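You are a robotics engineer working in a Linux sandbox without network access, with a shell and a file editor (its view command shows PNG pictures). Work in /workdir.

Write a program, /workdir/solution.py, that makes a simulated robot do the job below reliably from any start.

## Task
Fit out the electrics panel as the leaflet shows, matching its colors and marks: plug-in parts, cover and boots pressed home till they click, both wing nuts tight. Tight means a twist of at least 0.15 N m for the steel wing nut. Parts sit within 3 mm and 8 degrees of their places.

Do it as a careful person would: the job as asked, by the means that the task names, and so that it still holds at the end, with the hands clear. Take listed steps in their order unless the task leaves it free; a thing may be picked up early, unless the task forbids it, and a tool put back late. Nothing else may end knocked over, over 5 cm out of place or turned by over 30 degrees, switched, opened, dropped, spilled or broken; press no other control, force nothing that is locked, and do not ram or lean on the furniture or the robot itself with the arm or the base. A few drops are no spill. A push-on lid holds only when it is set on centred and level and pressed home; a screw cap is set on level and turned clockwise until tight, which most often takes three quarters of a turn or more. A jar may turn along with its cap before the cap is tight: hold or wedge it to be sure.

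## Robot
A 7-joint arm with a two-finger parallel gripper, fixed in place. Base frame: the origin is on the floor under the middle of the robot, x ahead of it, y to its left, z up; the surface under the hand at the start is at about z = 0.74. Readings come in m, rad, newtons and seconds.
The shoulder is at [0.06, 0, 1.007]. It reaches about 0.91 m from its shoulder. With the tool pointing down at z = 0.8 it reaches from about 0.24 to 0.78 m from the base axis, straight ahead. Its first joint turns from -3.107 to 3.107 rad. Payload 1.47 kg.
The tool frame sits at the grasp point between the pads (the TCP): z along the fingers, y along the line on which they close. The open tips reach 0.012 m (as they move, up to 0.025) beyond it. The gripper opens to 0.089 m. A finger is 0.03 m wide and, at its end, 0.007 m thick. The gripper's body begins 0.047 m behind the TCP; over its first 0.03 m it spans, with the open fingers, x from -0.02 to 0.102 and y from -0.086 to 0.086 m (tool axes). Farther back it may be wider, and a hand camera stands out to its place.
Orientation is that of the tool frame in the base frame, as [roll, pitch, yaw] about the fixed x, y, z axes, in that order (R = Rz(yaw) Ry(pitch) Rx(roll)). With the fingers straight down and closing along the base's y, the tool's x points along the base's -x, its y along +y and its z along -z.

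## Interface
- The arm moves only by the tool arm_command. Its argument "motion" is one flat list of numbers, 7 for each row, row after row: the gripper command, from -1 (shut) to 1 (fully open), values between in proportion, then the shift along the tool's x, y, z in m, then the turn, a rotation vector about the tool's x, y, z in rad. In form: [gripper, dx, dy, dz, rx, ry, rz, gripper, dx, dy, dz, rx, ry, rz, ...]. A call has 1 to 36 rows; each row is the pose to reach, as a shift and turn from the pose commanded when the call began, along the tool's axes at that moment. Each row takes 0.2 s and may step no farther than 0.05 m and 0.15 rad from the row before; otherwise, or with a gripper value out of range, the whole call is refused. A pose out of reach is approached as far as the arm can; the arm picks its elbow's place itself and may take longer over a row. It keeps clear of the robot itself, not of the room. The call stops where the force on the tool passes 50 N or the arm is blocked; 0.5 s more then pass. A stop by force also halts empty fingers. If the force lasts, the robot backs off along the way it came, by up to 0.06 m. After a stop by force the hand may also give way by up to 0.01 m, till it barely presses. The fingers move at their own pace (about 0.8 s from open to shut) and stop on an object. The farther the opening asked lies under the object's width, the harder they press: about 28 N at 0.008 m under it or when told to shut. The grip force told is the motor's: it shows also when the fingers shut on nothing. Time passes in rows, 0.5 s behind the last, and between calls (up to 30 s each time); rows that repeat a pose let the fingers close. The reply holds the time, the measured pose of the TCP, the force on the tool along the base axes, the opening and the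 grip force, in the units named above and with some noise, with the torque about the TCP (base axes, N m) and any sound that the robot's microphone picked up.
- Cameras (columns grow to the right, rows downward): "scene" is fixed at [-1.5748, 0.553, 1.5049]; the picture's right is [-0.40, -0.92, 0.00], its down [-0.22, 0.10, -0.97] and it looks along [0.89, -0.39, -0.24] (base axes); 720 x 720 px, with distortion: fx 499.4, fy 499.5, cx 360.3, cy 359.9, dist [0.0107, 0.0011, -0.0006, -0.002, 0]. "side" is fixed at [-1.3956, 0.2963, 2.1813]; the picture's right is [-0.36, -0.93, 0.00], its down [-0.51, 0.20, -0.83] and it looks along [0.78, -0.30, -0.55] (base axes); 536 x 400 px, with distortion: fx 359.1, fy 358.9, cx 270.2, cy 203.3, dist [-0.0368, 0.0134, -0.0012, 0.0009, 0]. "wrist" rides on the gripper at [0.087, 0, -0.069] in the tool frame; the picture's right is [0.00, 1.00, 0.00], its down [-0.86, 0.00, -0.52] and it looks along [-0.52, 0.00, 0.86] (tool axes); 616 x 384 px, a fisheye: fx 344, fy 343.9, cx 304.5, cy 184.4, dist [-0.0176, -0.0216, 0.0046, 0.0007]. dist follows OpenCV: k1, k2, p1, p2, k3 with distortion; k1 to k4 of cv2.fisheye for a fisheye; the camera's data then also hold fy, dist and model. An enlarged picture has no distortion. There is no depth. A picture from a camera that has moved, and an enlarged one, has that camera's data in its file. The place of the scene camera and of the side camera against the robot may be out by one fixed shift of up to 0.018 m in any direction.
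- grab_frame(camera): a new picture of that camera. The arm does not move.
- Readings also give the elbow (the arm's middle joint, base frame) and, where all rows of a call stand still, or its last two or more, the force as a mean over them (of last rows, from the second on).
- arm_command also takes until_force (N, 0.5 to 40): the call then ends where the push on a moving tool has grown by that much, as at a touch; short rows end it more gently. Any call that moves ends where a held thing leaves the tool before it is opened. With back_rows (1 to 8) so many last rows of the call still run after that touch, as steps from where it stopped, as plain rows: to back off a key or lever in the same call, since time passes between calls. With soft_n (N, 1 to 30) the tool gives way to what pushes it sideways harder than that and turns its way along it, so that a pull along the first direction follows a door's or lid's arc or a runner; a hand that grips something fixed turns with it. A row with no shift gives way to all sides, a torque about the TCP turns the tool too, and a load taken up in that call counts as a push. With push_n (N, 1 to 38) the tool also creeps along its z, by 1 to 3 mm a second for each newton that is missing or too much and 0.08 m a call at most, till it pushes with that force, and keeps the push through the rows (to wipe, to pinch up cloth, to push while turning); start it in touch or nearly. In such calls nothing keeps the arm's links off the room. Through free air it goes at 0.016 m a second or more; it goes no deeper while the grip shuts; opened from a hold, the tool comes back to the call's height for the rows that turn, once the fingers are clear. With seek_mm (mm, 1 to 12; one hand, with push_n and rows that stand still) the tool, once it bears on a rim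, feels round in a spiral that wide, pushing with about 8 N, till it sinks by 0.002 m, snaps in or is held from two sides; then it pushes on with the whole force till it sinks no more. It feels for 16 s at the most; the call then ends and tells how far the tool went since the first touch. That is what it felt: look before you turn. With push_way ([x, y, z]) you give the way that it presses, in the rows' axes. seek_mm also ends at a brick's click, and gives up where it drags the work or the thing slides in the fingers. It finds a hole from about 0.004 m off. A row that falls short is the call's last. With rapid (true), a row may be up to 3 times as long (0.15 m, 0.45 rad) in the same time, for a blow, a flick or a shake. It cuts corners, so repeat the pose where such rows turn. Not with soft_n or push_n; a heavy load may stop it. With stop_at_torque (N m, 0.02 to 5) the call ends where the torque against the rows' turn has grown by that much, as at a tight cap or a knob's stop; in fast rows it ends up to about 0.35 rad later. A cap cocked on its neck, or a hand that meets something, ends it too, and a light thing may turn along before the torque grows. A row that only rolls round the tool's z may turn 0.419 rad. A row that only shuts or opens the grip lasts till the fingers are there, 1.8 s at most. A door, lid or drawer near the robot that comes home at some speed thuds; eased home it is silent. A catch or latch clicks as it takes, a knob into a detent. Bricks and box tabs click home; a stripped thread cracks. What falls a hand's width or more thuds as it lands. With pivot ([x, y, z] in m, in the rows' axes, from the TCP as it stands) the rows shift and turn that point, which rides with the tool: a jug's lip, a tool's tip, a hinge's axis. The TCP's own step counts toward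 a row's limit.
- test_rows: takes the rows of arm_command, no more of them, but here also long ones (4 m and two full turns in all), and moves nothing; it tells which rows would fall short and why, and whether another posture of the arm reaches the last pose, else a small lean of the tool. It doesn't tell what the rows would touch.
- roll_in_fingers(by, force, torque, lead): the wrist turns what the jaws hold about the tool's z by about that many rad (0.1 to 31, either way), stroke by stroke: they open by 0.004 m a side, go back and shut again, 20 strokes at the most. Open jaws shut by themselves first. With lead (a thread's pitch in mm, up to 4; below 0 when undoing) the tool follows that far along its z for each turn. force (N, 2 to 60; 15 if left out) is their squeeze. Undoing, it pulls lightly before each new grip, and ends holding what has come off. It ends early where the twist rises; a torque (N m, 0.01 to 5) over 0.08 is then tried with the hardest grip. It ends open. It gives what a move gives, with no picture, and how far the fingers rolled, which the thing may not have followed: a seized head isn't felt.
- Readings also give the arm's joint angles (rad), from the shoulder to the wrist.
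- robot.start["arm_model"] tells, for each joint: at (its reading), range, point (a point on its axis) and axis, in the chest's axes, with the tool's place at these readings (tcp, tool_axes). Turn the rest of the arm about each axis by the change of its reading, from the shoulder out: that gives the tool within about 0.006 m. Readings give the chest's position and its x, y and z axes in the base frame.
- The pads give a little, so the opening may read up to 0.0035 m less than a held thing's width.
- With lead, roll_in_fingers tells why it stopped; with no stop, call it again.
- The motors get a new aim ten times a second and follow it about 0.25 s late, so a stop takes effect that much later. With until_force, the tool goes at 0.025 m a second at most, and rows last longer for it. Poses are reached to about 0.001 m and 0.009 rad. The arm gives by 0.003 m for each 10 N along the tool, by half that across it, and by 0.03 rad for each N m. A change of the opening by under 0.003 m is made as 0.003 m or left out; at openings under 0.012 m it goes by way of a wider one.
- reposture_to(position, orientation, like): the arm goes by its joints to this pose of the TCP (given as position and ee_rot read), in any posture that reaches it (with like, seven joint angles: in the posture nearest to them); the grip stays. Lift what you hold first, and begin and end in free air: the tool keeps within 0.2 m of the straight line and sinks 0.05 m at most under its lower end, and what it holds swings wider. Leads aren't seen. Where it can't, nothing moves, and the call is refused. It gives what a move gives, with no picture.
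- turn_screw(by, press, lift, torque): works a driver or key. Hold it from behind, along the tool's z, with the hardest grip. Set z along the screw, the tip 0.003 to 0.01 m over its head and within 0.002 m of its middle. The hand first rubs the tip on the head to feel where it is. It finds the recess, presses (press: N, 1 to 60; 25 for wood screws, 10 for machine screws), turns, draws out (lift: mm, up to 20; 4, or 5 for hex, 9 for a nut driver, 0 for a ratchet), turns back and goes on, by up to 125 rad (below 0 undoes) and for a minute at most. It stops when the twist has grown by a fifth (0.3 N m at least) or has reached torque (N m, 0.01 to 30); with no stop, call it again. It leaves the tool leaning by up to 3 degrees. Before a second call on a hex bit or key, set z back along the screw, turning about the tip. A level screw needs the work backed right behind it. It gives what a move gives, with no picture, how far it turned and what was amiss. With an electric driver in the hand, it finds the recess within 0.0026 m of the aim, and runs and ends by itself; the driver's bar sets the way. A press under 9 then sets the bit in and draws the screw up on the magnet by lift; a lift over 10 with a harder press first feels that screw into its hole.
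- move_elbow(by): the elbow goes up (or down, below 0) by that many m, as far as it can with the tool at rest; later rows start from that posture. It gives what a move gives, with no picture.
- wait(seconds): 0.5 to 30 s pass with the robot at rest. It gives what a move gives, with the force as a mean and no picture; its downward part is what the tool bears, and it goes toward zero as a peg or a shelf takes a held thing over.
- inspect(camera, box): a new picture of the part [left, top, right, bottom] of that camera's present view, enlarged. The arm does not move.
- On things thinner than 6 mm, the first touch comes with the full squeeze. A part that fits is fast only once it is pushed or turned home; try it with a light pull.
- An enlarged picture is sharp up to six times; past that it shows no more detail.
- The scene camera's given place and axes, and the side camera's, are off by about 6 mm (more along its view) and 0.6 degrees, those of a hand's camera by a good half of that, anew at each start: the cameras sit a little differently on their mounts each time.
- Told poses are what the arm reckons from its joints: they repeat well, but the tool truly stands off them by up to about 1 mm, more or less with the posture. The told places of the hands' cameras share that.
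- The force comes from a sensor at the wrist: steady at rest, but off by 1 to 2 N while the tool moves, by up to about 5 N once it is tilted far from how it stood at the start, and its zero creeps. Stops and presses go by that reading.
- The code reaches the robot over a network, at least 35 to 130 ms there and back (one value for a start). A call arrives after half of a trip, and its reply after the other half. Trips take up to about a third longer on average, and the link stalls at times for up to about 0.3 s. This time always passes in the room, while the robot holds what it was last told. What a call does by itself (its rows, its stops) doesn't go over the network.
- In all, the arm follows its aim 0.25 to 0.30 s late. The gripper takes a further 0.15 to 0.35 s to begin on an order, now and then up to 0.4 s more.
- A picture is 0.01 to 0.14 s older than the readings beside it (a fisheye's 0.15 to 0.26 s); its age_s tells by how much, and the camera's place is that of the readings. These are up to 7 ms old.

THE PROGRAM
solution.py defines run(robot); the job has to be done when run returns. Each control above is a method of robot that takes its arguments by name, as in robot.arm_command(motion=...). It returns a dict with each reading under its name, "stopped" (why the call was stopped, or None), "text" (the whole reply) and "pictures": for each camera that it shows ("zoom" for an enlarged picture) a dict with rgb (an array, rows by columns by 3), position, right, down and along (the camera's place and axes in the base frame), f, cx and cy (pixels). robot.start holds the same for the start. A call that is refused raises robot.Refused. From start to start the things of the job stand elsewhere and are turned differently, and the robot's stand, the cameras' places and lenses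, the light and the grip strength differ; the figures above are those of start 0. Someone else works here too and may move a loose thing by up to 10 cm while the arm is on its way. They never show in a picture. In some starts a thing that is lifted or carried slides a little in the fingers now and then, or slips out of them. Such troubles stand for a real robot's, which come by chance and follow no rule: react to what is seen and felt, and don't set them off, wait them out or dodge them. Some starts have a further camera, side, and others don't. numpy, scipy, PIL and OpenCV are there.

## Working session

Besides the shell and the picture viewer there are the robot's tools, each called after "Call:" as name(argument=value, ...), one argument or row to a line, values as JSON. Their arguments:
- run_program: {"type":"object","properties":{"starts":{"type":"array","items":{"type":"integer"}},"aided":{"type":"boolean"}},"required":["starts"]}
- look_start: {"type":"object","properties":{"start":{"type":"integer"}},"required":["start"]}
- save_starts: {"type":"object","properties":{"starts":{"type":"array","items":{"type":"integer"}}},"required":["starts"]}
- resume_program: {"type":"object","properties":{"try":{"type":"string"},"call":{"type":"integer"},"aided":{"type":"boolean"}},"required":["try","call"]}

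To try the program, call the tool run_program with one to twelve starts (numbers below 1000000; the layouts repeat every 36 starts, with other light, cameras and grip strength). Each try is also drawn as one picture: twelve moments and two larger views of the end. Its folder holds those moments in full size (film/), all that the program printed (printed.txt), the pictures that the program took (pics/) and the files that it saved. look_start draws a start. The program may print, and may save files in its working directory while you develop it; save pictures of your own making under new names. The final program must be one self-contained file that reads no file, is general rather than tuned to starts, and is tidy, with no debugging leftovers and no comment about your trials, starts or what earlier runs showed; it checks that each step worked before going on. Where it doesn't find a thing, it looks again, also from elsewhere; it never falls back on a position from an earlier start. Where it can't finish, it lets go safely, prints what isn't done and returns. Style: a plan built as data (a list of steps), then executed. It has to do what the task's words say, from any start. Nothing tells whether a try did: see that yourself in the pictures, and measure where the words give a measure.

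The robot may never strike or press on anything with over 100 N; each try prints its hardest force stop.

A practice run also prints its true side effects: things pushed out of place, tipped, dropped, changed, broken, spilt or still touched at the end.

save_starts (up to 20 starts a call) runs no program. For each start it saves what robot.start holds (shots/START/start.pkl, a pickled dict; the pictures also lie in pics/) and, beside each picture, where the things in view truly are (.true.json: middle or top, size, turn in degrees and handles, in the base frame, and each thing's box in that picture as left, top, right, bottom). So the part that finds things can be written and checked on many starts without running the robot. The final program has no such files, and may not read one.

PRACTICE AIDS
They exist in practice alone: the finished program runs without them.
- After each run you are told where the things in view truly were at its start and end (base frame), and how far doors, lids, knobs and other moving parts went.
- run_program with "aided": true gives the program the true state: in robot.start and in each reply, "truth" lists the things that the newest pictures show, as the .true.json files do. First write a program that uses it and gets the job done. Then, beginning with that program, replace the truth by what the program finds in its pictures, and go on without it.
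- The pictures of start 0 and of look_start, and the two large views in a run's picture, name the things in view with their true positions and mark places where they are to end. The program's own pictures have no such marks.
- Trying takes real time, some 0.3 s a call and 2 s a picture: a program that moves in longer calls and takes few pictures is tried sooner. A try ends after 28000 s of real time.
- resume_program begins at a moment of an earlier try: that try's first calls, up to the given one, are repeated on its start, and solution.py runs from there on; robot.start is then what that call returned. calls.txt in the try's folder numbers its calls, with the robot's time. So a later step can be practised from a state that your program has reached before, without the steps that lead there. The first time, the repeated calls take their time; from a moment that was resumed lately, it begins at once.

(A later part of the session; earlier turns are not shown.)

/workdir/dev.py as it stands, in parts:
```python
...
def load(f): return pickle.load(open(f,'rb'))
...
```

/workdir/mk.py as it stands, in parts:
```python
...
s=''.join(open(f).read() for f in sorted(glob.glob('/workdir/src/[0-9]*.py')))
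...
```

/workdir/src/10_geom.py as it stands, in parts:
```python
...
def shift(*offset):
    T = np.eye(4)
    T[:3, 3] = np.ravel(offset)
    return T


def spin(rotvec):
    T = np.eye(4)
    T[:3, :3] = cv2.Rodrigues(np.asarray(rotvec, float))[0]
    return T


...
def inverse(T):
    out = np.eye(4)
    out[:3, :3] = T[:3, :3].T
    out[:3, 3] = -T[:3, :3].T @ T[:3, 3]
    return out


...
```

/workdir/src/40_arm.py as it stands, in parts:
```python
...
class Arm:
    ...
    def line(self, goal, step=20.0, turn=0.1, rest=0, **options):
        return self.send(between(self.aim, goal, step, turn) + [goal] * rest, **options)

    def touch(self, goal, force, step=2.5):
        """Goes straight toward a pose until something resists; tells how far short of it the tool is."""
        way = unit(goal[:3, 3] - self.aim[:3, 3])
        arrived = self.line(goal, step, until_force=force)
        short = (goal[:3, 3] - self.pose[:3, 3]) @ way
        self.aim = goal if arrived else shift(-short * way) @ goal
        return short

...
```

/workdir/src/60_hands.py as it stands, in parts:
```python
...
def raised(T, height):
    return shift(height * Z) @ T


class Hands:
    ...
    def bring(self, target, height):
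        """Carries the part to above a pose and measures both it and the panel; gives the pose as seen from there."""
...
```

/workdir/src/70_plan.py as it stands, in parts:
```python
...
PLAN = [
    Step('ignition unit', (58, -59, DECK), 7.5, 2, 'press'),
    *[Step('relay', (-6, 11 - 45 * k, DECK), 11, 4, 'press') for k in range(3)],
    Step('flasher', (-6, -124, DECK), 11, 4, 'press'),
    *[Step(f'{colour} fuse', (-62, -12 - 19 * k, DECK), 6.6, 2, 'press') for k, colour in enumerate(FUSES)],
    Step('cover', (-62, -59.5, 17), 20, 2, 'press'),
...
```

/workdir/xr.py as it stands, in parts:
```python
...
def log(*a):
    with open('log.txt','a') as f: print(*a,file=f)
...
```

```bash
cd /workdir && cat src/50_bench.py src/55_planner.py
```

```text
# ---------------------------------------------------------------- what is where

SURE = 0.42


class Thing:
    def __init__(self, name, pose=None):
        self.name, self.kind, self.pose = name, KINDS[name], pose
        self.shape, self.fixed, self.whereabouts = self.kind.shape, False, None

    def lose(self):
        if self.pose is not None:
            self.whereabouts, self.pose = self.middle(), None

    def middle(self):
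        return carry(self.pose, self.shape.middle)


class Bench:
    """The things on the table, and the looking that keeps track of them."""

    def __init__(self, arm):
        self.arm, self.tint = arm, None
        self.panel = Thing('panel')
        self.panel.fixed = True
        self.things = [self.panel]

    def known(self, *without):
        return [thing for thing in self.things if thing.pose is not None and thing not in without]

    def others(self, *without):
        return [(thing.shape, thing.pose) for thing in self.known(*without)]

    def table(self):
        return TABLE if self.panel.pose is None else self.panel.pose[2, 3]

    def obstacles(self, *without):
        top = (np.array([[0, 0, self.table() - 100]]), np.eye(3)[None], np.array([[2000, 2000, 100]]))
        return joined([top, self.clutter(*without)]) if self.known(*without) else top

    def clutter(self, *without):
        return joined([moved(thing.shape.cases, thing.pose, 0.0 if thing.fixed else 1.5) for thing in self.known(*without)])

    def view(self, points, margin):
        arm = self.arm
        picture = arm.picture(points, margin)
        return View(picture, arm.mount, [(hand_shape(round(arm.gap)), arm.pose)], self.tint)

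    def face(self, point, distance, side, tilt):
        """Brings the camera to look at a point from one side, or from as near to that as the arm can."""
        obstacles = self.obstacles()
        tries = [(turn, tip) for turn in (0, 25, -25, 50, -50, 90, -90, 150) for tip in (0, -15, 15, -30, 30, -45, -60, -80)]
        for turn, tip in sorted(tries, key=lambda t: abs(t[0]) * (0.3 + np.sin(tilt)) + abs(t[1]) * 1.5):
            towards, slant = side + turn * DEG, tilt + tip * DEG
            T = hand_pose((0, 0, 0), towards, 20 * DEG - slant)
            T[:3, 3] = point + distance * (level(towards) * np.sin(slant) + Z * np.cos(slant)) - carry(T, LENS[:3, 3])
            if abs(slant) > 56 * DEG or clearance(moved(hand_boxes(89), T), obstacles, horizon=16)[0] < 15:
                continue
            if self.arm.chain.solve(T) is not None:
                try:
                    return self.arm.travel(T, obstacles)
                except Trouble:
                    continue
        raise Trouble('the camera cannot get there')

    def find_panel(self):
        kind = self.panel.kind
        for angle in (20, 60, -25, 105, -70):
            point = 520 * level(angle * DEG) + TABLE * Z
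            self.face(point, 560, angle * DEG, 0)
            view = self.view(point, 300)
            rough = [T for _, spot, _ in blobs(KINDS['ignition unit'], view, TABLE + DECK, 3)
                     for T in sweep(kind, view, spot - DECK * Z, 110)[:2]]
            rated = [(rating(kind, T, [view]), T) for T in (settle(kind, T, [view]) for T in rough)]
            if rated and max(merit for merit, _ in rated) > 0.45:
                T = max(rated, key=lambda item: item[0])[1]
                self.panel.pose = frame(level(heading(T[:3, 0])), Z, T[:3, 3])
                return
        raise Trouble('the panel is nowhere to be seen')

    def calibrate(self):
        """Measures the panel's place and the camera's seat from four sides."""
        arm, sightings = self.arm, []
        centre, ahead = carry(self.panel.pose, (0, 0, 15)), heading(self.panel.pose[:3, 0])
        for side, tilt in ((115, 38), (0, 0), (0, 35), (-115, 38)):
            self.face(centre, 380, ahead + side * DEG, tilt * DEG)
            sightings.append((self.view(centre, 140), PANEL, None))
        self.face(carry(self.panel.pose, (60, -330, 0)), 300, ahead, 0)
        for gap in (24, 70):
            arm.grip(gap)
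            fingers = self.view(carry(arm.pose, (0, 0, 5)), gap / 2 + 18)
            fingers.cover = []
            sightings.append((fingers, hand_shape(round(arm.gap, 1)), arm.pose))
        arm.mount, self.panel.pose = fit_mount(sightings, arm.mount, self.panel.pose, (5, 4, 3, 2, 1.5, 1, 0.7, 0.5))
        views = [view for view, shape, _ in sightings if shape is PANEL]
        if rating(self.panel.kind, self.panel.pose, views) < 0.45:
            raise Trouble('the panel could not be measured')

    def floor(self, thing, point):
        """The height of what a thing would lie on at a point."""
        if thing.name in ('pad', 'bar'):
            return self.table() + 15
        bearers = [other for other in self.known(thing) if other.fixed or other.name in ('rest', 'rack', 'cradle')]
        centres, axes, halves = joined([moved(other.shape.cases, other.pose) for other in bearers])
        local = np.einsum('kij,ki->kj', axes, np.c_[point[:2] - centres[:, :2], np.zeros(len(centres))])
        under = (np.abs(local) < halves).all(1) & (thing.shape.radius < 60)
        tops = centres[:, 2] + (np.abs(axes[:, 2]) * halves).sum(1)
        return tops[under].max(initial=self.table())

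    def grounded(self, thing):
        """A thing's pose, raised where its measured one has it sunk a little into what it lies on."""
        sunk = self.floor(thing, thing.middle()) - carry(thing.pose, thing.shape.hull)[:, 2].min()
        return shift(sunk * Z) @ thing.pose if 0 < sunk < 2.5 else thing.pose

    def guesses(self, thing, view, views, point, reach, tries=3):
        """Rated poses in which a thing may lie near a point."""
        others = self.others(thing)
        point = np.r_[point[:2], self.floor(thing, point)]
        views = [v for v in views if v.holds(v.project(point), -thing.shape.radius * v.scale(point) / 2)]
        rough = sweep(thing.kind, view, point, reach, others)[:tries]
        return [(rating(thing.kind, T, views, others), T)
                for T in (settle(thing.kind, T, views, others, 5.0 if len(views) > 1 else 0.5) for T in rough)]

    def candidates(self, thing, views, count):
        """Rated poses of a thing at those places, on the panel and off it, where the views show most of its paint."""
        kind, places = thing.kind, {True: [], False: []}
        top = self.floor(thing, np.zeros(3)) + carry(kind.rests[0], kind.shape.hull)[:, 2].max() * 0.8
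        masks = [(other.shape, other.pose) for other in self.known(thing, self.panel) if other.name != 'rest']
        masks.append((SOCKET_ROW, self.panel.pose))
        spots = [(merit * (1 - np.abs(view.project(point) / view.rgb.shape[0] - 0.5).max() ** 4 * 8), point, bare, view)
                 for view in views for merit, point, bare in blobs(kind, view, top, 20, masks)]
        for _, point, bare, view in sorted(spots, key=lambda spot: -spot[0]):
            x, y, _ = carry(inverse(self.panel.pose), point)
            inside = bool(abs(x) < 108 and abs(y - 3) < 162)
            near = any(np.linalg.norm(point - other) < 0.8 * kind.shape.radius for other, _ in places[inside])
            if (inside or bare > 0.2) and not near:
                places[inside].append((point, view))
        return [max(self.guesses(thing, view, views, point, 0.6 * kind.shape.radius), key=lambda guess: guess[0])
                for point, view in places[True][:count] + places[False][:count]]

    def take_stock(self, things, views):
        """Finds things in the views, one sort after the other."""
        for name in dict.fromkeys(thing.name for thing in things):
            wanted = [thing for thing in things if thing.name == name]
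            found = self.candidates(wanted[0], views, 2 if wanted[0].shape.radius > 30 else 4 + len(wanted))
            self.found = getattr(self, 'found', []) + [(m, name, T) for m, T in found]
            for merit, T in sorted(found, key=lambda guess: -guess[0]):
                if wanted and merit > 0.25 and not self.clashes(wanted[0], T):
                    thing = wanted.pop()
                    thing.pose, thing.merit = T, merit

    def clashes(self, thing, T):
        """Whether a thing at this pose would lie deep inside another."""
        core, depth = moved(thing.shape.cases, T), max(4.5, thing.shape.radius / 4)
        return any(clearance(core, moved(other.shape.cases, other.pose))[0] < -depth for other in self.known(thing))

    def overlook(self):
        """Pictures of the whole table from above."""
        views = []
        for k, y in enumerate((-440, -220, 0, 220, 440)):
            for x in (-120, 130)[::1 if k % 2 else -1]:
                point = carry(self.panel.pose, (x, y, 0))
                self.face(point, 520, heading(point), 0)
                views.append(self.view(point, 165))
                views[-1].discount(PANEL, self.panel.pose)
        return views

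    def survey(self, things):
        views = self.overlook()
        self.tint = np.median([view.tint for view in views], axis=0)
        for view in views:
            view.tint = self.tint
        self.things += [Thing('leaflet', find_leaflet(self.panel.pose, views)), *things]
        self.take_stock(things, views)

    def examine(self, thing):
        """Looks at a thing closely from two sides, measures its pose and rates it."""
        kind, middle, others = thing.kind, thing.middle(), self.others(thing)
        lying = abs(thing.pose[2, 2]) < 0.7
        side, views = heading(thing.pose[:3, 2] if lying else middle), []
        turn = 100 * DEG * np.sign(np.sin(heading(middle) - side) + 1e-9)
        for towards in (side, side + turn):
            self.face(middle, 190 + 1.5 * kind.shape.radius, towards, 32 * DEG)
            views.append(self.view(middle, kind.shape.radius + 10))
        pose = fit(kind.shape, thing.pose, views, (6, 6, 6, 10, 10, 10), (6, 4, 3, 2, 1), others)
        poses = [fit(kind.shape, T, views, (3, 3, 3, 8, 8, 8), (2, 1.4, 1, 0.6, 0.4), others) for T in kind.lookalikes(pose)]
        merit, thing.pose = max(((rating(kind, T, views, others), T) for T in poses), key=lambda item: item[0])
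        return merit

    def search(self, thing, point):
        """Looks for a thing round a point."""
        views = []
        for turn in (-70, 70):
            self.face(point, 450, heading(point) + turn * DEG, 14 * DEG)
            views.append(self.view(point, 135 + thing.shape.radius))
            views[-1].discount(PANEL, self.panel.pose)
        return self.try_out(thing, self.candidates(thing, views, 4))

    def try_out(self, thing, candidates):
        """Looks closely at the likeliest candidates until one is the thing."""
        for merit, T in sorted(candidates, key=lambda guess: -guess[0])[:3]:
            if merit > 0.25 and not self.clashes(thing, T):
                thing.pose = T
                if self.examine(thing) > SURE:
                    return True
                thing.pose = None
        return False

    def locate(self, thing):
        """Makes sure of where a thing lies: where it was, near there, or anywhere on the table."""
        if thing.pose is not None and self.examine(thing) > SURE:
            return
        thing.lose()
        if thing.whereabouts is not None and self.search(thing, np.r_[thing.whereabouts[:2], self.table()]):
            return
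        if not self.try_out(thing, self.candidates(thing, self.overlook(), 8)):
            raise Trouble(f'the {thing.name} is nowhere to be seen')


# ---------------------------------------------------------------- choosing grips

PLAY, RELEASE, HOVER = 4.5, 3.0, 35.0


@functools.lru_cache(maxsize=64)
def jaw_boxes(width, play):
    """The room that the hand takes while it shuts on a part or lets go of it."""
    return joined([hand_boxes(width), hand_boxes(width + 2 * play)])


def way_up(T):
    """The way up that keeps within the plane of the pads."""
    return unit(Z - T[2, 1] * T[:3, 1])


class Spot:
    """A pose of a part, and how well the hand gets at it there with each grip."""

    def __init__(self, chain, kind, pose, obstacles, play=PLAY, cost=0.0):
        self.chain, self.pose, self.obstacles, self.play = chain, pose, obstacles, play
        self.grips, costs, axes = kind.grips
        upward = pose[2, :3] @ axes
        lean, roll = np.arccos(np.clip(-upward[:, 2], -1, 1)) / DEG, np.arcsin(np.clip(abs(upward[:, 1]), 0, 1)) / DEG
        sight = np.arcsin(upward @ unit((87, 0, -90))) / DEG
        self.effort = cost + costs / 2 + (lean / 55) ** 2 + (roll / 18) ** 2 + (np.maximum(30 - sight, 0) / 22) ** 2
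        self.effort[(lean > 76) | (roll > 28) | (sight < 8)] = np.inf
        self.tightness = functools.lru_cache(maxsize=None)(self._tightness)
        self.reaches = functools.lru_cache(maxsize=None)(self._reaches)

    def _tightness(self, index):
        grip = self.grips[index]
        T = self.pose @ grip.base
        room = clearance(moved(jaw_boxes(grip.width, self.play), T), self.obstacles, grip.shifts[0] @ T[:3, :3].T)
        return np.where(room > 0.4, 1 / (np.abs(room) + 0.5) - 0.22, np.inf)

    def _reaches(self, index, offset):
        T = self.pose @ self.grips[index].base @ shift(self.grips[index].shifts[0][offset])
        posture = self.chain.solve(T)
        return posture is not None and self.chain.solve(shift(1.5 * HOVER * way_up(T)) @ T, posture) is not None


Move = collections.namedtuple('Move', 'cost hold width spot')
NO_MOVE = Move(np.inf, None, None, None)


def link(start, ends, bound=np.inf):
    """The best hold that serves both where a part lies and at one of the spots where it is wanted."""
    best = NO_MOVE._replace(cost=bound)
    efforts = np.array([start.effort + end.effort for end in ends])
    for which, index in zip(*np.unravel_index(np.argsort(efforts, axis=None), efforts.shape)):
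        if efforts[which, index] >= best.cost:
            break
        grip, end = start.grips[index], ends[which]
        shifts, poorness = grip.shifts
        if not len(shifts) or np.isinf(end.tightness(index)).all():
            continue
        costs = efforts[which, index] + poorness + start.tightness(index) + end.tightness(index)
        offset = costs.argmin()
        if costs[offset] < best.cost and start.reaches(index, offset) and end.reaches(index, offset):
            best = Move(costs[offset], grip.base @ shift(shifts[offset]), grip.width, end)
    return best if best.spot else NO_MOVE


class Planner:
    """Finds the next move of a part toward its place, by way of a halt where one grip won't do."""

    def __init__(self, bench):
        self.bench = bench

    def spots(self, thing, poses, play=PLAY, cost=0.0):
        obstacles = self.bench.obstacles(thing)
        return [Spot(self.bench.arm.chain, thing.kind, T, obstacles, play, cost) for T in poses]

    def vacant(self, thing, T):
        """Whether no loose thing is in the way of a part at this pose."""
        boxes = moved(thing.shape.cases, T)
        return all(clearance(boxes, moved(other.shape.cases, other.pose), horizon=9)[0] > (-0.6 if other.fixed else 8)
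                   for other in self.bench.known(thing))

    def laid(self, thing, places, rests=None):
        """Poses of a part that lies steadily at these places."""
        kind = thing.kind
        rests = rests or kind.rests[:kind.steady]
        poses = [place @ T for place in places for rest in rests for T in kind.twins(rest)[:2]]
        return [T for T in poses if self.vacant(thing, T)]

    def tops(self, names, turns=12):
        """Places on top of fitted parts."""
        return [other.pose @ shift(other.shape.hull[:, 2].max() * Z) @ spin(2 * np.pi * k / turns * Z)
                for other in self.bench.known() if other.fixed and other.name in names for k in range(turns)]

    def corners(self):
        """Places where a fuse lies across a corner, so that the fingers can reach below it."""
        blocks = [(self.bench.panel.pose @ shift(-62, -59.5, DECK), 27.7, 117)]
        blocks += [(place, 49, 77) for place in self.tops(['ignition unit'], 1)]
        return [T @ shift(x, y, 0) @ spin(heading(np.sign([-y, x])) * Z) @ shift(0, 9.4, 0)
                for T, length, width in blocks for x, y in rectangle(0, 0, length, width)]

    def clearings(self, thing, count=3):
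        """Places on the table with the most room round them."""
        bench = self.bench
        points = [carry(bench.panel.pose, (x, y, 0)) for x in range(-140, 141, 20) for y in range(-420, 421, 20)]
        points = np.array([point for point in points if 330 < np.hypot(*point[:2]) < 660])
        probe = (np.array([[0, 0, 50.0]]), np.eye(3)[None], np.array([[1, 1, 48.0]]))
        room, places = clearance(probe, bench.clutter(thing), points, horizon=200.0), []
        for _ in range(count):
            point = points[room.argmax()]
            places += [shift(point) @ spin(k * 30 * DEG * Z) for k in range(12)]
            room[np.linalg.norm(points - point, axis=1) < 120] = 0
        return places

    def halts(self, thing):
        if thing.name.endswith('fuse'):
            places = self.corners()
        else:
            places = self.tops({'wing nut': ['relay', 'ignition unit']}.get(thing.name, ['ignition unit']))
        return self.spots(thing, self.laid(thing, places if thing.shape.radius < 35 else []))

    def next_move(self, thing, goals):
        """The move to make now, and whether it brings the part to one of the goals."""
        start, = self.spots(thing, [self.bench.grounded(thing)])
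        best = link(start, goals)
        if best.cost < 4.5:
            return best, True
        cost = best.cost
        for halts in (self.halts, lambda part: self.spots(part, self.laid(part, self.clearings(part)), cost=0.3)):
            rough = [((start.effort + halt.effort).min() + min((halt.effort + goal.effort).min() for goal in goals), halt)
                     for halt in halts(thing)]
            for least, halt in sorted(rough, key=lambda item: item[0]):
                if least + 2 >= cost:
                    break
                first = link(start, [halt], cost - 2)
                total = 2 + first.cost + (link(halt, goals, cost - 2 - first.cost).cost if first.spot else 0)
                if total < cost:
                    best, cost = first, total
            if best.spot:
                break
        return best, best.spot in goals
```

```bash
cd /workdir && cat src/60_hands.py src/70_plan.py xr.py mk.py lg.sh e1.py dev.py
```

```text
# ---------------------------------------------------------------- handling

def raised(T, height):
    return shift(height * Z) @ T


class Hands:
    """Takes parts, puts them down and presses them home."""

    def __init__(self, bench):
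        self.bench, self.arm = bench, bench.arm
        self.load = self.seating = self.width = None

    def take(self, thing, move):
        """Grips a part and lifts it."""
        arm, bench = self.arm, self.bench
        goal = thing.pose @ move.hold
        up = way_up(goal)
        arm.grip(move.width + 2 * PLAY)
        arm.travel(shift(HOVER * up) @ goal, bench.obstacles())
        view, others = bench.view(thing.middle(), thing.shape.radius + 6), bench.others(thing)
        pose = fit(thing.shape, thing.pose, [view], (2, 2, 0.3, 0.5, 0.5, 2), (3, 2, 1, 0.6, 0.4), others)
        if rating(thing.kind, pose, [view], others) < 0.3:
            thing.lose()
            raise Trouble(f'the {thing.name} is not where it was')
        thing.pose, goal = pose, pose @ move.hold
        arm.line(shift((HOVER - 8) * up) @ goal)
        if arm.touch(goal, 6, step=5) > 2.5:
            arm.line(shift(HOVER * up) @ goal)
            raise Trouble(f'something is in the way of the fingers at the {thing.name}')
        arm.grip(move.width - 10)
        seating = inverse(arm.pose) @ pose
        self.load, self.width, self.seating = thing, move.width, self.centred(seating, move.hold)
        thing.lose()
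        arm.line(shift(HOVER * up) @ arm.aim, step=12)
        self.feel()

    @staticmethod
    def centred(seating, hold):
        """A part's pose in the hand once the jaws have squared it up."""
        planned = inverse(hold)
        off = seating @ hold
        return shift(off[:3, 3] * (1, 0, 1)) @ spin(rotvec(off)[1] * Y) @ planned

    def feel(self):
        if not -4 < self.arm.gap - self.width < 2:
            raise Trouble(f'the {self.load.name} is not in the fingers')

    def bring(self, target, height):
        """Carries the part to above a pose and measures both it and the panel; gives the pose as seen from there."""
        arm, bench, thing = self.arm, self.bench, self.load
        obstacles = bench.obstacles()
        arm.travel(raised(target, height) @ inverse(self.seating), obstacles, [moved(thing.shape.cases, self.seating)])
        self.feel()
        arm.rest()
        pose, site = arm.pose @ self.seating, carry(target, thing.shape.middle)
        views = [bench.view([carry(pose, thing.shape.middle), site], thing.shape.radius + 4), bench.view(site, 70)]
        others = bench.others()
        pose = fit(thing.shape, pose, views[:1], (1, 0.3, 1, 0.7, 3, 0.7), (3, 2, 1, 0.6, 0.4, 0.3), others, arm.pose[:3, :3])
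        if rating(thing.kind, pose, views[:1], others) < 0.3:
            raise Trouble(f'the {thing.name} has slid in the fingers')
        self.seating = inverse(arm.pose) @ pose
        others = bench.others(bench.panel) + [(thing.shape, pose)]
        panel = fit(PANEL, bench.panel.pose, views, (1, 1, 1, 0.15, 0.15, 0.15), (2, 1.4, 1, 0.6, 0.4, 0.3), others)
        rating(bench.panel.kind, panel, views, others)
        return panel @ inverse(bench.panel.pose) @ target

    def lower(self, target, force):
        """Lowers the part toward a pose until it meets resistance; tells how far above the pose it stopped."""
        return self.arm.touch(target @ inverse(self.seating), force)

    def release(self, play):
        arm, thing = self.arm, self.load
        pose = arm.pose @ self.seating
        arm.grip(self.width + 2 * play)
        thing.pose, self.load = pose, None
        arm.line(shift(HOVER * way_up(arm.aim)) @ arm.aim, step=12)

    def lay(self, target):
        """Lays the part down."""
        seen = self.bring(target, 14)
        self.arm.line(raised(seen, 4) @ inverse(self.seating))
        self.lower(raised(seen, -2), 3)
        thing = self.load
        self.release(PLAY)
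        thing.pose = target

    def insert(self, target, depth, proud):
        """Leads the part into its seat, which it enters from `depth` above, to `proud` short of home."""
        seen = self.bring(target, depth + 8)
        self.arm.line(raised(seen, depth + 2.5) @ inverse(self.seating))
        short = self.lower(raised(seen, proud), 8)
        self.release(RELEASE)
        return short

    def press(self, thing, target, force):
        """Presses on the top of a part with shut fingers."""
        arm, bench = self.arm, self.bench
        top = carry(target, thing.shape.hull[:, 2].max() * Z)
        arm.grip(0)
        for k in range(2):
            goal = hand_pose(top + fingertip(2) * Z, heading(bench.panel.pose[:3, 0]) + k * np.pi)
            if arm.chain.solve(goal) is not None:
                break
        arm.travel(raised(goal, 22), bench.obstacles())
        arm.touch(raised(goal, -16), force)
        arm.line(raised(goal, HOVER))
        thing.pose, thing.fixed = target, True


# ---------------------------------------------------------------- the job

Step = collections.namedtuple('Step', 'part seat depth proud finish')
FUSES = ('green', 'red', 'yellow', 'beige', 'blue', 'white')
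PLAN = [
    Step('ignition unit', (58, -59, DECK), 7.5, 2, 'press'),
    *[Step('relay', (-6, 11 - 45 * k, DECK), 11, 4, 'press') for k in range(3)],
    Step('flasher', (-6, -124, DECK), 11, 4, 'press'),
    *[Step(f'{colour} fuse', (-62, -12 - 19 * k, DECK), 6.6, 2, 'press') for k, colour in enumerate(FUSES)],
    Step('cover', (-62, -59.5, 17), 20, 2, 'press'),
    Step('pad', (0, 95, 6), 15.5, 0, None),
    Step('battery', (0, 95, 12), 9.5, 0, None),
    Step('bar', (0, 95, 97), 14, 0, None),
    *[Step('wing nut', (x, 95, 103), 8, 6, 'screw') for x in (70, -70)],
    Step('red boot', (38, 76.2, 97), 8, 3, 'press'),
    Step('black boot', (-38, 76.2, 97), 8, 3, 'press'),
]
SEARCH_ORDER = ['pad', 'rack', 'battery', 'bar', 'ignition unit', 'rest', 'cover', 'flasher', 'cradle', *['relay'] * 3,
                'red boot', 'black boot', *[f'{colour} fuse' for colour in FUSES], *['wing nut'] * 2]


class Job:
    def __init__(self, robot):
        self.arm = Arm(robot)
        self.bench = Bench(self.arm)
        self.planner, self.hands = Planner(self.bench), Hands(self.bench)

    def prepare(self):
        bench, things = self.bench, [Thing(name) for name in SEARCH_ORDER]
        bench.find_panel()
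        bench.calibrate()
        bench.survey(things)

    def fetch(self, step):
        """Gets a part into the hand, with a grip that serves to fit it."""
        bench, planner, hands = self.bench, self.planner, self.hands
        thing = next(thing for thing in bench.things if thing.name == step.part and not thing.fixed)
        seat = bench.panel.pose @ shift(step.seat)
        for _ in range(4):
            bench.locate(thing)
            goals = planner.spots(thing, thing.kind.twins(raised(seat, step.proud))[:8], RELEASE)
            move, last = planner.next_move(thing, goals)
            if not move.spot:
                raise Trouble(f'there is no way to grip the {thing.name}')
            hands.take(thing, move)
            if last:
                return thing, raised(move.spot.pose, -step.proud)
            hands.lay(move.spot.pose)

    def do(self, step):
        for _ in range(3):
            try:
                thing, seat = self.fetch(step)
                break
            except Trouble as trouble:
                print(trouble)
                if self.hands.load:
                    raise
        self.hands.insert(seat, step.depth, step.proud)
        if step.finish == 'press':
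            self.hands.press(thing, seat, 38)
        thing.pose, thing.fixed = seat, True
# dev harness: logging, overlays, snapshots
import pickle,time,base64,traceback
np.set_printoptions(precision=2,suppress=True,linewidth=200)
class Dev:
    calls=0; views=[]; n=0; job=None; t0=0; lines=[]; keep=False
def log(*a):
    with open('log.txt','a') as f: print(*a,file=f)
def show(T): return 'p=%s r=%s'%(T[:3,3].round(2),(Rotation.from_matrix(T[:3,:3]).as_euler('xyz')/DEG).round(2))
def local(T):
    P=Dev.job.bench.panel.pose
    return T if P is None else inverse(P)@T
def desc(T): return 'L%d%s'%(round(np.arccos(np.clip(-T[2,2],-1,1))/DEG),'u' if T[2,0]>0.02 else 'd' if T[2,0]<-0.02 else '')+(' R%d'%(np.arcsin(T[2,1])/DEG) if abs(T[2,1])>0.05 else '')
class Proxy:
    def __init__(s,robot,start): s.r=robot; s.Refused=robot.Refused; s.start=start
    def __getattr__(s,n):
        def f(**k):
            try: o=getattr(s.r,n)(**k)
            except s.Refused as e:
                log('   REFUSED',n,e); raise
            Dev.calls+=1
            if n!='inspect' and n!='wait' and Dev.job:
                p=carry(local(np.eye(4)),np.array(o['position'])*1000); kk={a:b for a,b in k.items() if a not in('motion','position','orientation','like')}
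                snd=' '.join(l for l in o['text'].split('\n') if l.startswith('heard'))
                log('   #%d t%.0f %s%s %s p%s F%s M%s g%.1f %s %s'%(Dev.calls,o['t'],n[:3],len(k.get('motion',()))//7 or '',kk or '',p.round(1),np.round(o['ft_force'],1),np.round(o['torque'],2),o['finger_gap']*1000,str(o['stopped'] or '').replace('the force on the tool changed by as much as was asked','FORCE').split('; the commanded')[0][:140],snd))
                with open('text.txt','a') as g: print('#',Dev.calls,o['text'],file=g)
            return o
        return f
_rating=rating
def rating(kind,T,views,others=(),play=0.8):
    m=_rating(kind,T,views,others,play)
    for v in views:
        fits=v.__dict__.setdefault('fits',{})
        if m>=fits.get(id(kind),(-1,))[0]: fits[id(kind)]=(m,kind,T,others)
    return m
_view=Bench.view
def view(self,points,margin):
    v=_view(self,points,margin); v.no=Dev.calls; v.tool=self.arm.pose; v.gap=self.arm.gap; Dev.views.append(v); return v
Bench.view=view
def flush():
    names={id(k):n for n,k in KINDS.items()}
    for v in Dev.views:
        im=np.ascontiguousarray(v.rgb.astype(np.uint8)[:,:,::-1]); tx=[]
        for m,kind,T,others in getattr(v,'fits',{}).values():
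            p,px,n,o=v.edges(kind.shape,T,others); tx.append('%s %.2f'%(names[id(kind)][:9],m))
            for q,k in zip(px,o): cv2.circle(im,tuple(np.round(q*8).astype(int)),8,(255,0,255) if k else (0,255,0),-1,cv2.LINE_AA,3)
        im=im[::-1,::-1].copy(); cv2.putText(im,'; '.join(tx[:3]),(3,im.shape[0]-8),0,0.6,(0,255,255),2)
        cv2.imwrite('v%04d.jpg'%v.no,im,[cv2.IMWRITE_JPEG_QUALITY,90])
        pickle.dump(dict(rgb=v.rgb.astype(np.uint8),position=v.told[:3,3]/1000,right=v.told[:3,0],down=v.told[:3,1],along=v.told[:3,2],f=v.focal,cx=v.centre[0],cy=v.centre[1],tool=v.tool,gap=v.gap,fits=[(m,names[id(k)],T) for m,k,T,o in getattr(v,'fits',{}).values()]),open('v%04d.pkl'%v.no,'wb'))
    Dev.views=[]
def brief(x):
    if isinstance(x,Thing): return x.name+(' '+show(local(x.pose)) if x.pose is not None else '')
    if isinstance(x,Move): return 'move %.1f w%.0f -> %s %s'%(x.cost,x.width,desc(x.spot.pose@x.hold),show(local(x.spot.pose))) if x.spot else 'NO MOVE'
    if isinstance(x,np.ndarray) and x.shape==(4,4): return show(local(x))
    if isinstance(x,Step): return x.part
    if isinstance(x,tuple): return '('+', '.join(map(brief,x))+')'
    if isinstance(x,list): return '[%d]'%len(x)
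    if isinstance(x,(float,np.floating)): return '%.2f'%x
    return str(x)[:60]
def trace(cls,names):
    for n in names.split():
        if not hasattr(cls,n): continue
        def w(self,*a,_f=getattr(cls,n),_n=n,**k):
            before=[brief(x) for x in a]; h=Dev.job.hands; s0=h.seating; t=time.process_time()
            try: o=_f(self,*a,**k)
            except Trouble as e:
                log(_n,'TROUBLE',e); raise
            ex=''
            if _n=='examine': ex='now '+brief(a[0])
            if _n=='take': ex='pick '+desc(Dev.job.arm.pose)
            if _n=='bring': c=a[0]; ex='in-hand change '+show(shift(carry(h.seating,h.load.shape.middle)-carry(s0,h.load.shape.middle))@spin(rotvec(h.seating@inverse(s0))))
            log('%s(%s) -> %s %s cpu%.1f'%(_n,', '.join(before),brief(o),ex,time.process_time()-t))
            if _n in('take','bring'): snapshot(_n)
            return o
        setattr(cls,n,w)
trace(Bench,'examine search check'); trace(Planner,'next_move'); trace(Hands,'take bring lower press lay insert screw')
def snapshot(tag=''):
    j=Dev.job; a=j.arm; h=j.hands; flush()
    st={k:v for k,v in a.robot.start.items() if k!='pictures' and k!='truth'}
    st['pictures']={'wrist':dict(a.lens,rgb=None)}
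    pickle.dump(dict(start=st,mount=a.mount,opening=a.opening,aim=a.aim,tint=j.bench.tint,things=[(t.name,t.pose,t.fixed) for t in j.bench.things],calls=Dev.calls,
        hands=(j.bench.things.index(h.load) if h.load else None,h.seating,h.width)),open('state%d.pkl'%Dev.calls,'wb'))
    if tag not in('take','bring'): log('=== snapshot',Dev.calls,tag,'t %.0f real %.0f'%(a.reply['t'],time.time()-Dev.t0))
def begin(robot):
    Dev.t0=time.time()
    if not STATE:
        Dev.job=Job(Proxy(robot,robot.start)); return Dev.job
    S=pickle.loads(base64.b64decode(STATE)); S['start']['pictures']['wrist']['rgb']=np.zeros((384,616,3),np.uint8)
    j=Dev.job=Job(Proxy(robot,S['start'])); a=j.arm; b=j.bench; Dev.calls=S['calls']
    a.read(robot.start); a.aim=S.get('aim',a.pose); a.mount,a.opening,b.tint=S['mount'],S['opening'],S['tint']
    b.things=[]
    for n,T,f in S['things']:
        t=Thing(n,T); t.fixed=f; b.things.append(t)
    b.panel=b.things[0]; k,j.hands.seating,j.hands.width=S['hands']; j.hands.load=None if k is None else b.things[k]
    return j
def run(robot):
    j=begin(robot)
    try: script(j)
    except Exception: log(traceback.format_exc()); print(traceback.format_exc()[-200:])
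    finally: snapshot('end')
def steps(j,ks):
    for k in ks:
        j.do(PLAN[k]); snapshot('after step %d %s'%(k,PLAN[k].part))
# mk.py "script body" [state.pkl]
import glob,sys,base64,textwrap
s=''.join(open(f).read() for f in sorted(glob.glob('/workdir/src/[0-9]*.py')))
st=base64.b64encode(open(sys.argv[2],'rb').read()).decode() if len(sys.argv)>2 else ''
body=open(sys.argv[1]).read() if sys.argv[1].endswith('.py') else sys.argv[1]
s+='\n\nSTATE=%r\n'%st+open('/workdir/xr.py').read()+'def script(j):\n    a,b,h=j.arm,j.bench,j.hands\n'+textwrap.indent(body,'    ')+'\n'
open('/workdir/solution.py','w').write(s); compile(s,'solution.py','exec')
#!/bin/bash
# lg.sh run [from-regex]: compact log
sed -n "/${2:-.}/,\$p" /workdir/runs/$1*/log.txt | grep -v -E '^   #[0-9]+ t[0-9]+ (rep|arm[0-9]+)  p.* g[0-9.]+  $' | grep -v -E '^(  File|    [a-z~^ ]|Traceback|$)' | sed -E 's/ +/ /g; s/\[ /[/g; s/; the comm[a-z ]*pose?//; s/stopped in row/row/' | cut -c1-${3:-230}
th=h.load; h.lay(j.planner.laid(th,j.planner.corners()[:1])[0] if 0 else min(j.planner.laid(th,j.planner.corners()),key=lambda T:sum(apart(T,a.pose@h.seating)*np.array([1,30]))))
b.examine(th); seat=b.panel.pose@shift(PLAN[5].seat)
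goals=j.planner.spots(th,th.kind.twins(raised(seat,1)),RELEASE)
for g in goals: g.effort[(g.pose[2,:3]@th.kind.grips[2])[:,0]>-0.1]=np.inf
move,last=j.planner.next_move(th,goals); log(inverse(move.hold)@np.r_[th.shape.middle,1]); h.take(th,move)
seen=h.bring(raised(move.spot.pose,-1),14)
def ht(pic=True):
    a.rest(); s=inverse(seen)@a.pose@h.seating; out='   height %s F%s g%.1f'%(s[:3,3].round(1),a.force,a.gap)
    if pic:
        pose=a.pose@h.seating; v=b.view(carry(pose,th.shape.middle),18)
        T=fit(th.shape,pose,[v],(3,.3,3,.7,4,.7),(3,2,1.4,1,.6,.4,.3),b.others(),a.pose[:3,:3]); rating(th.kind,T,[v],b.others())
        out+=' SEEN '+show(inverse(seen)@T)
    log(out)
for k,z in enumerate(np.arange(8,-9,-1.25)):
    a.line(raised(seen,z)@inverse(h.seating)); hd=a.heard(); ht(k%2==0)
    if hd: break
a.aim=a.pose; a.line(raised(a.aim,0.01)); h.release(RELEASE); b.examine(th)
import glob,pickle,sys,time
for _f in sorted(glob.glob('/workdir/src/[0-9]*.py')): exec(compile(open(_f).read(),_f,'exec'))
np.set_printoptions(precision=2,suppress=True,linewidth=160)
def load(f): return pickle.load(open(f,'rb'))
def overlay(v,items,others=(),gain=1):
    im=np.ascontiguousarray((255*(v.rgb/255)**(1/gain)).astype(np.uint8)[:,:,::-1])
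    for shape,T in items:
        p,px,n,o=v.edges(shape,T,others)
        for q,k in zip(px,o): cv2.circle(im,tuple(np.round(q*8).astype(int)),9,(255,0,255) if k else (0,255,0),-1,cv2.LINE_AA,3)
    return im
def sheet(ims,cols,out='/workdir/m.png',sc=1,rot=False):
    ims=[cv2.resize(i[::-1,::-1] if rot else i,None,fx=sc,fy=sc,interpolation=cv2.INTER_AREA) for i in ims]
    H=max(i.shape[0] for i in ims); W=max(i.shape[1] for i in ims)
    M=np.zeros((-(-len(ims)//cols)*H,cols*W,3),np.uint8)
    for k,i in enumerate(ims): M[k//cols*H:k//cols*H+i.shape[0],k%cols*W:k%cols*W+i.shape[1]]=i
    cv2.imwrite(out,M)
def show(T): return 'p=%s r=%s'%(T[:3,3].round(2),(Rotation.from_matrix(T[:3,:3]).as_euler('xyz')/DEG).round(2))
def refine_dims(build,D,free,groups,reaches=(3,2,1,0.6,0.4,0.3,0.3),slack=(1,1,1,.5,.5,.5),others=()):
    """groups: list of [views,T]; returns dims"""
    D=dict(D); nd=len(free); ng=len(groups)
    drift=np.zeros(nd+6*ng)
    prior=np.diag(np.r_[[1/2.**2]*nd,np.tile(1/(np.array(slack)*[1,1,1,DEG,DEG,DEG])**2,ng)])
    for reach in reaches:
        S=build(**D); Sp=[build(**{**D,k:D[k]+1e-4}) for k in free]; B=[]
        for g,(views,T) in enumerate(groups):
            mid=carry(T,S.middle)
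            for v in views:
                p,r,o,w=match_edges(v,S,T,reach,others)
                if not len(p): continue
                J=np.zeros((len(p),nd+6*ng))
                for k,s in enumerate(Sp):
                    q=v.edges(s,T,others)[0]
                    if len(q)==len(p): J[:,k]=((q-p)*r).sum(1)/1e-4
                J[:,nd+6*g:nd+6*g+6]=np.hstack([r,np.cross(p-mid,r)]); B.append((J,o,w))
        J,o,w=joined(B); st=robust_step(J,o,w,reach,prior,drift); drift+=st
        for k,n in enumerate(free): D[n]+=st[k]
        for g in range(ng):
            s=st[nd+6*g:nd+6*g+6]; T=groups[g][1]; mid=carry(T,S.middle); groups[g][1]=shift(mid+s[:3])@spin(s[3:])@shift(-mid)@T
    print({k:round(float(D[k]),2) for k in free},'rms %.3f'%np.sqrt(np.average(np.minimum((o-J@st)**2,.09),weights=w)))
    return D
NAMES={'battery pad':'pad','small battery':'battery','hold-down bar':'bar','steel wing nut':'wing nut','red terminal boot':'red boot','black terminal boot':'black boot','fuse cover':'cover','pad rest':'rest','unit rest':'cradle','fuse strip':'rack'}
ALL=['pad','rack','battery','bar','ignition unit','rest','cover','flasher','cradle']+['relay']*3+['red boot','black boot']+[c+' fuse' for c in('green','red','yellow','beige','blue','white')]+['wing nut']*2
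def survey(run):
    D=load(run+'/survey.pkl'); st=int(run.split('start')[1])%36
    a=Arm(type('R',(),dict(start=load(f'/workdir/shots/{st}/start.pkl')))); b=Bench(a); b.panel.pose=D['panel']; a.mount=D['mount']
    V=[View(P,D['mount'],[(hand_shape(round(P['gap'])),P['tool'])]) for P in D['log']]
    b.tint=np.median([v.tint for v in V[7:17]],0); b.tints=[v.tint for v in V]
    for v in V: v.tint=b.tint
    from tr import truth
    tr={}
    for t in D['truth']+truth(st): tr[(NAMES.get(t['name'],t['name']),tuple(t['centre']))]=t
    return D,b,V,tr
def state(f):
    S=load(f); S['start']['pictures']['wrist']['rgb']=np.zeros((384,616,3),np.uint8)
    j=Job(type('R',(),dict(start=S['start']))); a,b=j.arm,j.bench; a.mount,a.opening,b.tint=S['mount'],S['opening'],S['tint']
    b.things=[]
    for n,T,fx in S['things']:
        t=Thing(n,T); t.fixed=fx; b.things.append(t)
    b.panel=b.things[0]; k,j.hands.seating,j.hands.width=S['hands']; j.hands.load=None if k is None else b.things[k]
    return j
def loadview(f,j):
    P=load(f); v=View(P,j.arm.mount,[(hand_shape(round(P['gap'])),P['tool'])],j.bench.tint); v.fits=P['fits']; v.tool=P['tool']; return v
```

```bash
cd /workdir && python3 - <<'E'
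import json,glob
d=json.load(open('shots/1/pics/000_scene.true.json')) if glob.glob('shots/1/pics/000_scene.true.json') else None
print(glob.glob('shots/1/pics/*'))
print(json.dumps(d)[:900])
E
ls runs/021_start1 | head -50; ./lg.sh 021 | tail -40; grep -n -i -E "seek|spiral|felt" runs/020*/text.txt runs/019*/text.txt | head
```

```text
['shots/1/pics/000_wrist.true.json', 'shots/1/pics/000_scene.png', 'shots/1/pics/000_side.true.json', 'shots/1/pics/000_wrist.json', 'shots/1/pics/000_scene.json', 'shots/1/pics/000_scene.true.json', 'shots/1/pics/000_wrist.png', 'shots/1/pics/000_side.json', 'shots/1/pics/000_side.png']
{"time_s": 0.0, "things": [{"name": "battery pad", "centre": [0.507, 0.358, 0.758], "size": [0.057, 0.111, 0.006], "yaw": -92.0, "tilt": 0, "foot_top_z": [0.755, 0.761], "box": [84, 512, 130, 528]}, {"name": "small battery", "centre": [0.563, 0.208, 0.786], "size": [0.058, 0.112, 0.093], "yaw": -113.0, "tilt": 0, "foot_top_z": [0.74, 0.833], "box": [93, 463, 135, 504]}, {"name": "hold-down bar", "centre": [0.504, 0.292, 0.758], "size": [0.018, 0.164, 0.006], "yaw": -92.0, "tilt": 0, "foot_top_z": [0.755, 0.761], "box": [93, 502, 146, 513]}, {"name": "steel wing nut", "centre": [0.309, 0.287, 0.746], "size": [0.034, 0.013, 0.017], "yaw": 128.0, "tilt": 90, "foot_top_z": [0.74, 0.753], "box": [179, 512, 186, 519]}, {"name": "red terminal boot", "centre": [0.396, 0.163, 0.747], "size": [0.016, 0.016, 0.015], "yaw": 134.0, "tilt": 0, "foot_top_z": [0.74, 0.755], "box": [170, 487, 175, 494]},
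calls.txt
film
film.png
log.txt
pics
printed.txt
solution.py
state280.pkl
state298.pkl
state305.pkl
state349.pkl
text.txt
v0279.jpg
v0279.pkl
v0280.jpg
v0280.pkl
v0287.jpg
v0287.pkl
v0290.jpg
v0290.pkl
v0294.jpg
v0294.pkl
v0304.jpg
v0304.pkl
v0305.jpg
v0305.pkl
v0308.jpg
v0308.pkl
v0313.jpg
v0313.pkl
v0318.jpg
v0318.pkl
v0323.jpg
v0323.pkl
v0328.jpg
v0328.pkl
v0333.jpg
v0333.pkl
v0338.jpg
v0338.pkl
v0346.jpg
v0346.pkl
v0349.jpg
v0349.pkl
bring(p=[-67.19 -109.34 28.53] r=[90. 0. -45.], 14) -> p=[-67.2 -109.45 28.54] r=[90. -0.02 -44.98] in-hand change p=[0.11 0.35 0.18] r=[0.1 0.15 -0.08] cpu0.7
 #282 t431 arm3 {'until_force': 3} p[-75.6 -106.3 51.6] F[-0.2 0.1 0.7] M[-0.01 -0.03 0.01] g18.8 row 3: FORCE 
lower(p=[-67.2 -109.45 26.54] r=[90. -0.02 -44.98], 3) -> 1.97 cpu0.0
lay(p=[-67.19 -109.34 28.53] r=[90. 0. -45.]) -> None cpu0.7
examine(green fuse p=[-67.19 -109.34 28.53] r=[90. 0. -45.]) -> 0.71 now green fuse p=[-67.1 -109.79 28.33] r=[91.23 -0.08 -44.71] cpu0.4
next_move(green fuse p=[-67.1 -109.79 28.33] r=[91.23 -0.08 -44.71], [2]) -> (move 3.6 w19 -> L30d p=[-62. -12. 27.] r=[0. 0. 180.], True) cpu0.1
[3.9 0. 27.45 1. ]
 #296 t455 arm6 {'until_force': 6} p[-87.2 -130. 37.6] F[-0.3 0. 0.4] M[-0.03 0.02 0. ] g27.7 
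take(green fuse p=[-67.1 -109.79 28.33] r=[91.23 -0.08 -44.71], move 3.6 w19 -> L30d p=[-62. -12. 27.] r=[0. 0. 180.]) -> None pick L61u cpu0.2
 REFUSED reposture_to it found no way there; nothing moved
bring(p=[-62. -12. 26.] r=[0. 0. 180.], 14) -> p=[-62.35 -12.13 25.96] r=[0.05 -0.1 -179.98] in-hand change p=[-0.29 0. -0.29] r=[0.01 -1.25 -0.01] cpu0.6
 height [-0.3 -0.1 8.2] F[-0.2 -0.2 0.4] g18.8 SEEN p=[-0.26 0.41 8.32] r=[-0.79 0.19 0.26]
 height [-0.4 0.2 7.3] F[0. -1. 1.1] g18.8
 height [-0.4 0.3 6.5] F[-0.8 -0.2 3.8] g18.8 SEEN p=[-0.36 0.72 6.73] r=[-0.78 0.21 0.27]
 height [-0.5 0.3 6.1] F[-1.1 0. 5.3] g18.8
 height [-0.7 0.2 5.4] F[-1.7 0.3 7.4] g18.8 SEEN p=[-0.83 0.48 5.46] r=[-0.82 0.21 0.25]
 height [-0.7 0.2 5.4] F[-0.6 1.1 8.3] g18.8
 height [-0.8 0.2 5.3] F[-2.2 2.3 13.8] g18.8 SEEN p=[-0.93 0.62 5.42] r=[-0.81 0.14 -0.03]
 height [-0.7 0.2 5.2] F[-3.3 2.3 16.6] g18.8
 height [-0.6 0.4 5. ] F[-4.2 2.2 19. ] g18.8 SEEN p=[-0.82 0.83 5.37] r=[-1.39 0.15 0.13]
 height [-0.6 0.8 4.4] F[-7.1 0.8 21.8] g18.8
 height [-0.6 0.7 4. ] F[-7.6 0.7 23.2] g18.8 SEEN p=[-0.56 1.49 2.3 ] r=[-0.35 -0.04 0.09]
 height [-0.5 1.5 3. ] F[-8. 0.8 24.1] g18.8
 height [-0.5 1.7 2.6] F[-8.7 -0.5 25.7] g18.8 SEEN p=[-0.53 2. 2.17] r=[-0.06 0.09 0.04]
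 height [-0.4 2.2 1.1] F[-8.5 -0.6 25.3] g19.3
examine(green fuse p=[-61.96 -14.33 27.04] r=[-0.09 -0.15 -179.89]) -> 0.18 now green fuse p=[-59.5 -10.86 29.24] r=[-5.39 -1.48 179.4 ] cpu0.4
=== snapshot 349 end t 509 real 106
```

```bash
cd /workdir && ./lg.sh 018 | grep -v -E "^(examine|next_move|take|lay)" | tail -30
```

```text
 #254 t397 arm16 {'until_force': 38} p[-6.1 -124.6 80.3] F[-0.9 0.4 2.2] M[-0.01 -0.01 0.02] g0.0 row 16: FORCE heard: snap
press(flasher p=[-6.15 -124.15 29.16] r=[-0.19 0.07 -0.02], p=[-6. -124. 25.1] r=[0. 0. 0.], 38) -> None cpu0.0
=== snapshot 255 after step 4 flasher t 398 real 236
 #280 t434 arm6 {'until_force': 6} p[38.9 -134.7 30.7] F[0. -0.1 0.2] M[0.02 0. 0.01] g28.0 
bring(p=[-67.19 -109.34 27.63] r=[90. 0. -45.], 14) -> p=[-67.39 -109.36 27.63] r=[89.99 -0.03 -45.01] in-hand change p=[-0.26 0.37 -0.11] r=[0.09 1. 0.03] cpu0.7
 #290 t448 arm3 {'until_force': 3} p[-74.8 -106.9 51.1] F[-0.1 -0.2 0.1] M[-0.02 0. 0. ] g18.8 row 3: FORCE 
lower(p=[-67.39 -109.36 25.63] r=[89.99 -0.03 -45.01], 3) -> 2.66 cpu0.0
 #304 t469 arm6 {'until_force': 6} p[-86.1 -127.7 41.9] F[-0.3 -0.2 0.5] M[0. 0. 0.] g28.0 
 REFUSED reposture_to it found no way there; nothing moved
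bring(p=[-62. -12. 25.1] r=[0. 0. 180.], 14.60) -> p=[-62.1 -11.75 25.14] r=[0.03 -0.07 -179.98] in-hand change p=[0.32 0. 0.21] r=[-0.06 -1.79 0.06] cpu0.6
 #315 t484 arm3 {'until_force': 8} p[-61.5 -27.3 56.7] F[-0.1 0.3 1.9] M[-0.06 -0.01 -0.01] g18.8 row 3: FORCE 
lower(p=[-62.09 -11.76 27.14] r=[0.03 -0.07 -179.98], 8) -> 3.97 cpu0.0
insert(p=[-62. -12. 25.1] r=[0. 0. 180.], 6.60, 2) -> 3.97 cpu0.6
 #322 t498 arm16 {'until_force': 38} p[-61.3 -12.2 54.8] F[-8.3 2. 25. ] M[-0.03 0.33 0. ] g0.0 
press(green fuse p=[-61.48 -12.51 31.09] r=[0.11 -0.07 179.94], p=[-62. -12. 25.1] r=[0. 0. 180.], 38) -> None cpu0.0
=== snapshot 323 after step 5 green fuse t 500 real 349
 #335 t518 arm6 {'until_force': 6} p[15.2 -335.3 25.8] F[0. 0.1 0.2] M[-0.01 0. 0.02] g28.0 
bring(p=[-67.19 -109.34 27.63] r=[90. 0. -45.], 14) -> p=[-67.04 -110.35 27.62] r=[89.96 0.1 -45.04] in-hand change p=[-0.77 -0.16 -0.64] r=[-0.03 0.43 0.11] cpu0.6
 #345 t530 arm3 {'until_force': 3} p[-73.3 -116.9 51.9] F[-0.1 0.2 0. ] M[-0.03 -0.02 0.01] g18.8 row 3: FORCE 
lower(p=[-67.04 -110.34 25.62] r=[89.96 0.1 -45.04], 3) -> 3.45 cpu0.0
 #358 t546 arm6 {'until_force': 6} p[-85.6 -129. 43.1] F[-0.1 0.2 0.3] M[-0.04 0. 0. ] g28.0 
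 REFUSED reposture_to it found no way there; nothing moved
bring(p=[-62. -31. 25.1] r=[0. 0. 180.], 14.60) -> p=[-62.25 -30.62 25.06] r=[0.01 -0.03 -180. ] in-hand change p=[0.32 0.01 0.33] r=[-0.02 -2.62 0.02] cpu0.6
 #369 t561 arm3 {'until_force': 8} p[-62. -47.1 56.7] F[-0.3 0.3 1.1] M[-0.05 0. -0.02] g18.8 row 3: FORCE 
lower(p=[-62.25 -30.62 27.06] r=[0.01 -0.03 -180. ], 8) -> 3.38 cpu0.0
insert(p=[-62. -31. 25.1] r=[0. 0. 180.], 6.60, 2) -> 3.38 cpu0.6
 #376 t576 arm16 {'until_force': 38} p[-54.9 -37.6 66.7] F[-1.9 -0.6 4.1] M[-0.04 0.05 0.02] g0.0 row 16: FORCE 
press(red fuse p=[-62. -30.67 30.43] r=[0.01 -0.08 179.82], p=[-62. -31. 25.1] r=[0. 0. 180.], 38) -> None cpu0.0
=== snapshot 377 after step 6 red fuse t 577 real 439
=== snapshot 377 end t 577 real 439
```

```bash
cd /workdir && cat > e1.py <<'E'
th=h.load; seat=b.panel.pose@shift(PLAN[5].seat)@spin(np.pi*Z)
seen=h.bring(seat,12)
def probe(x,y,force=5):
    T=seen@shift(x,y,0)
    a.line(raised(T,12)@inverse(h.seating))
    a.touch(raised(T,-2)@inverse(h.seating),force,1.2); f=a.force; s=inverse(seen)@a.pose@h.seating
    log('PROBE %.1f %.1f -> %s F%s'%(x,y,s[:3,3].round(2),f))
    a.line(raised(a.aim,5))
for y in np.arange(-3,3.1,0.5): probe(0,y)
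for x in np.arange(-3,3.1,0.6): probe(x,0)
h.bring(seat,12)
E
python3 mk.py e1.py runs/021_start1/state305.pkl
```

```text
(no output)
```

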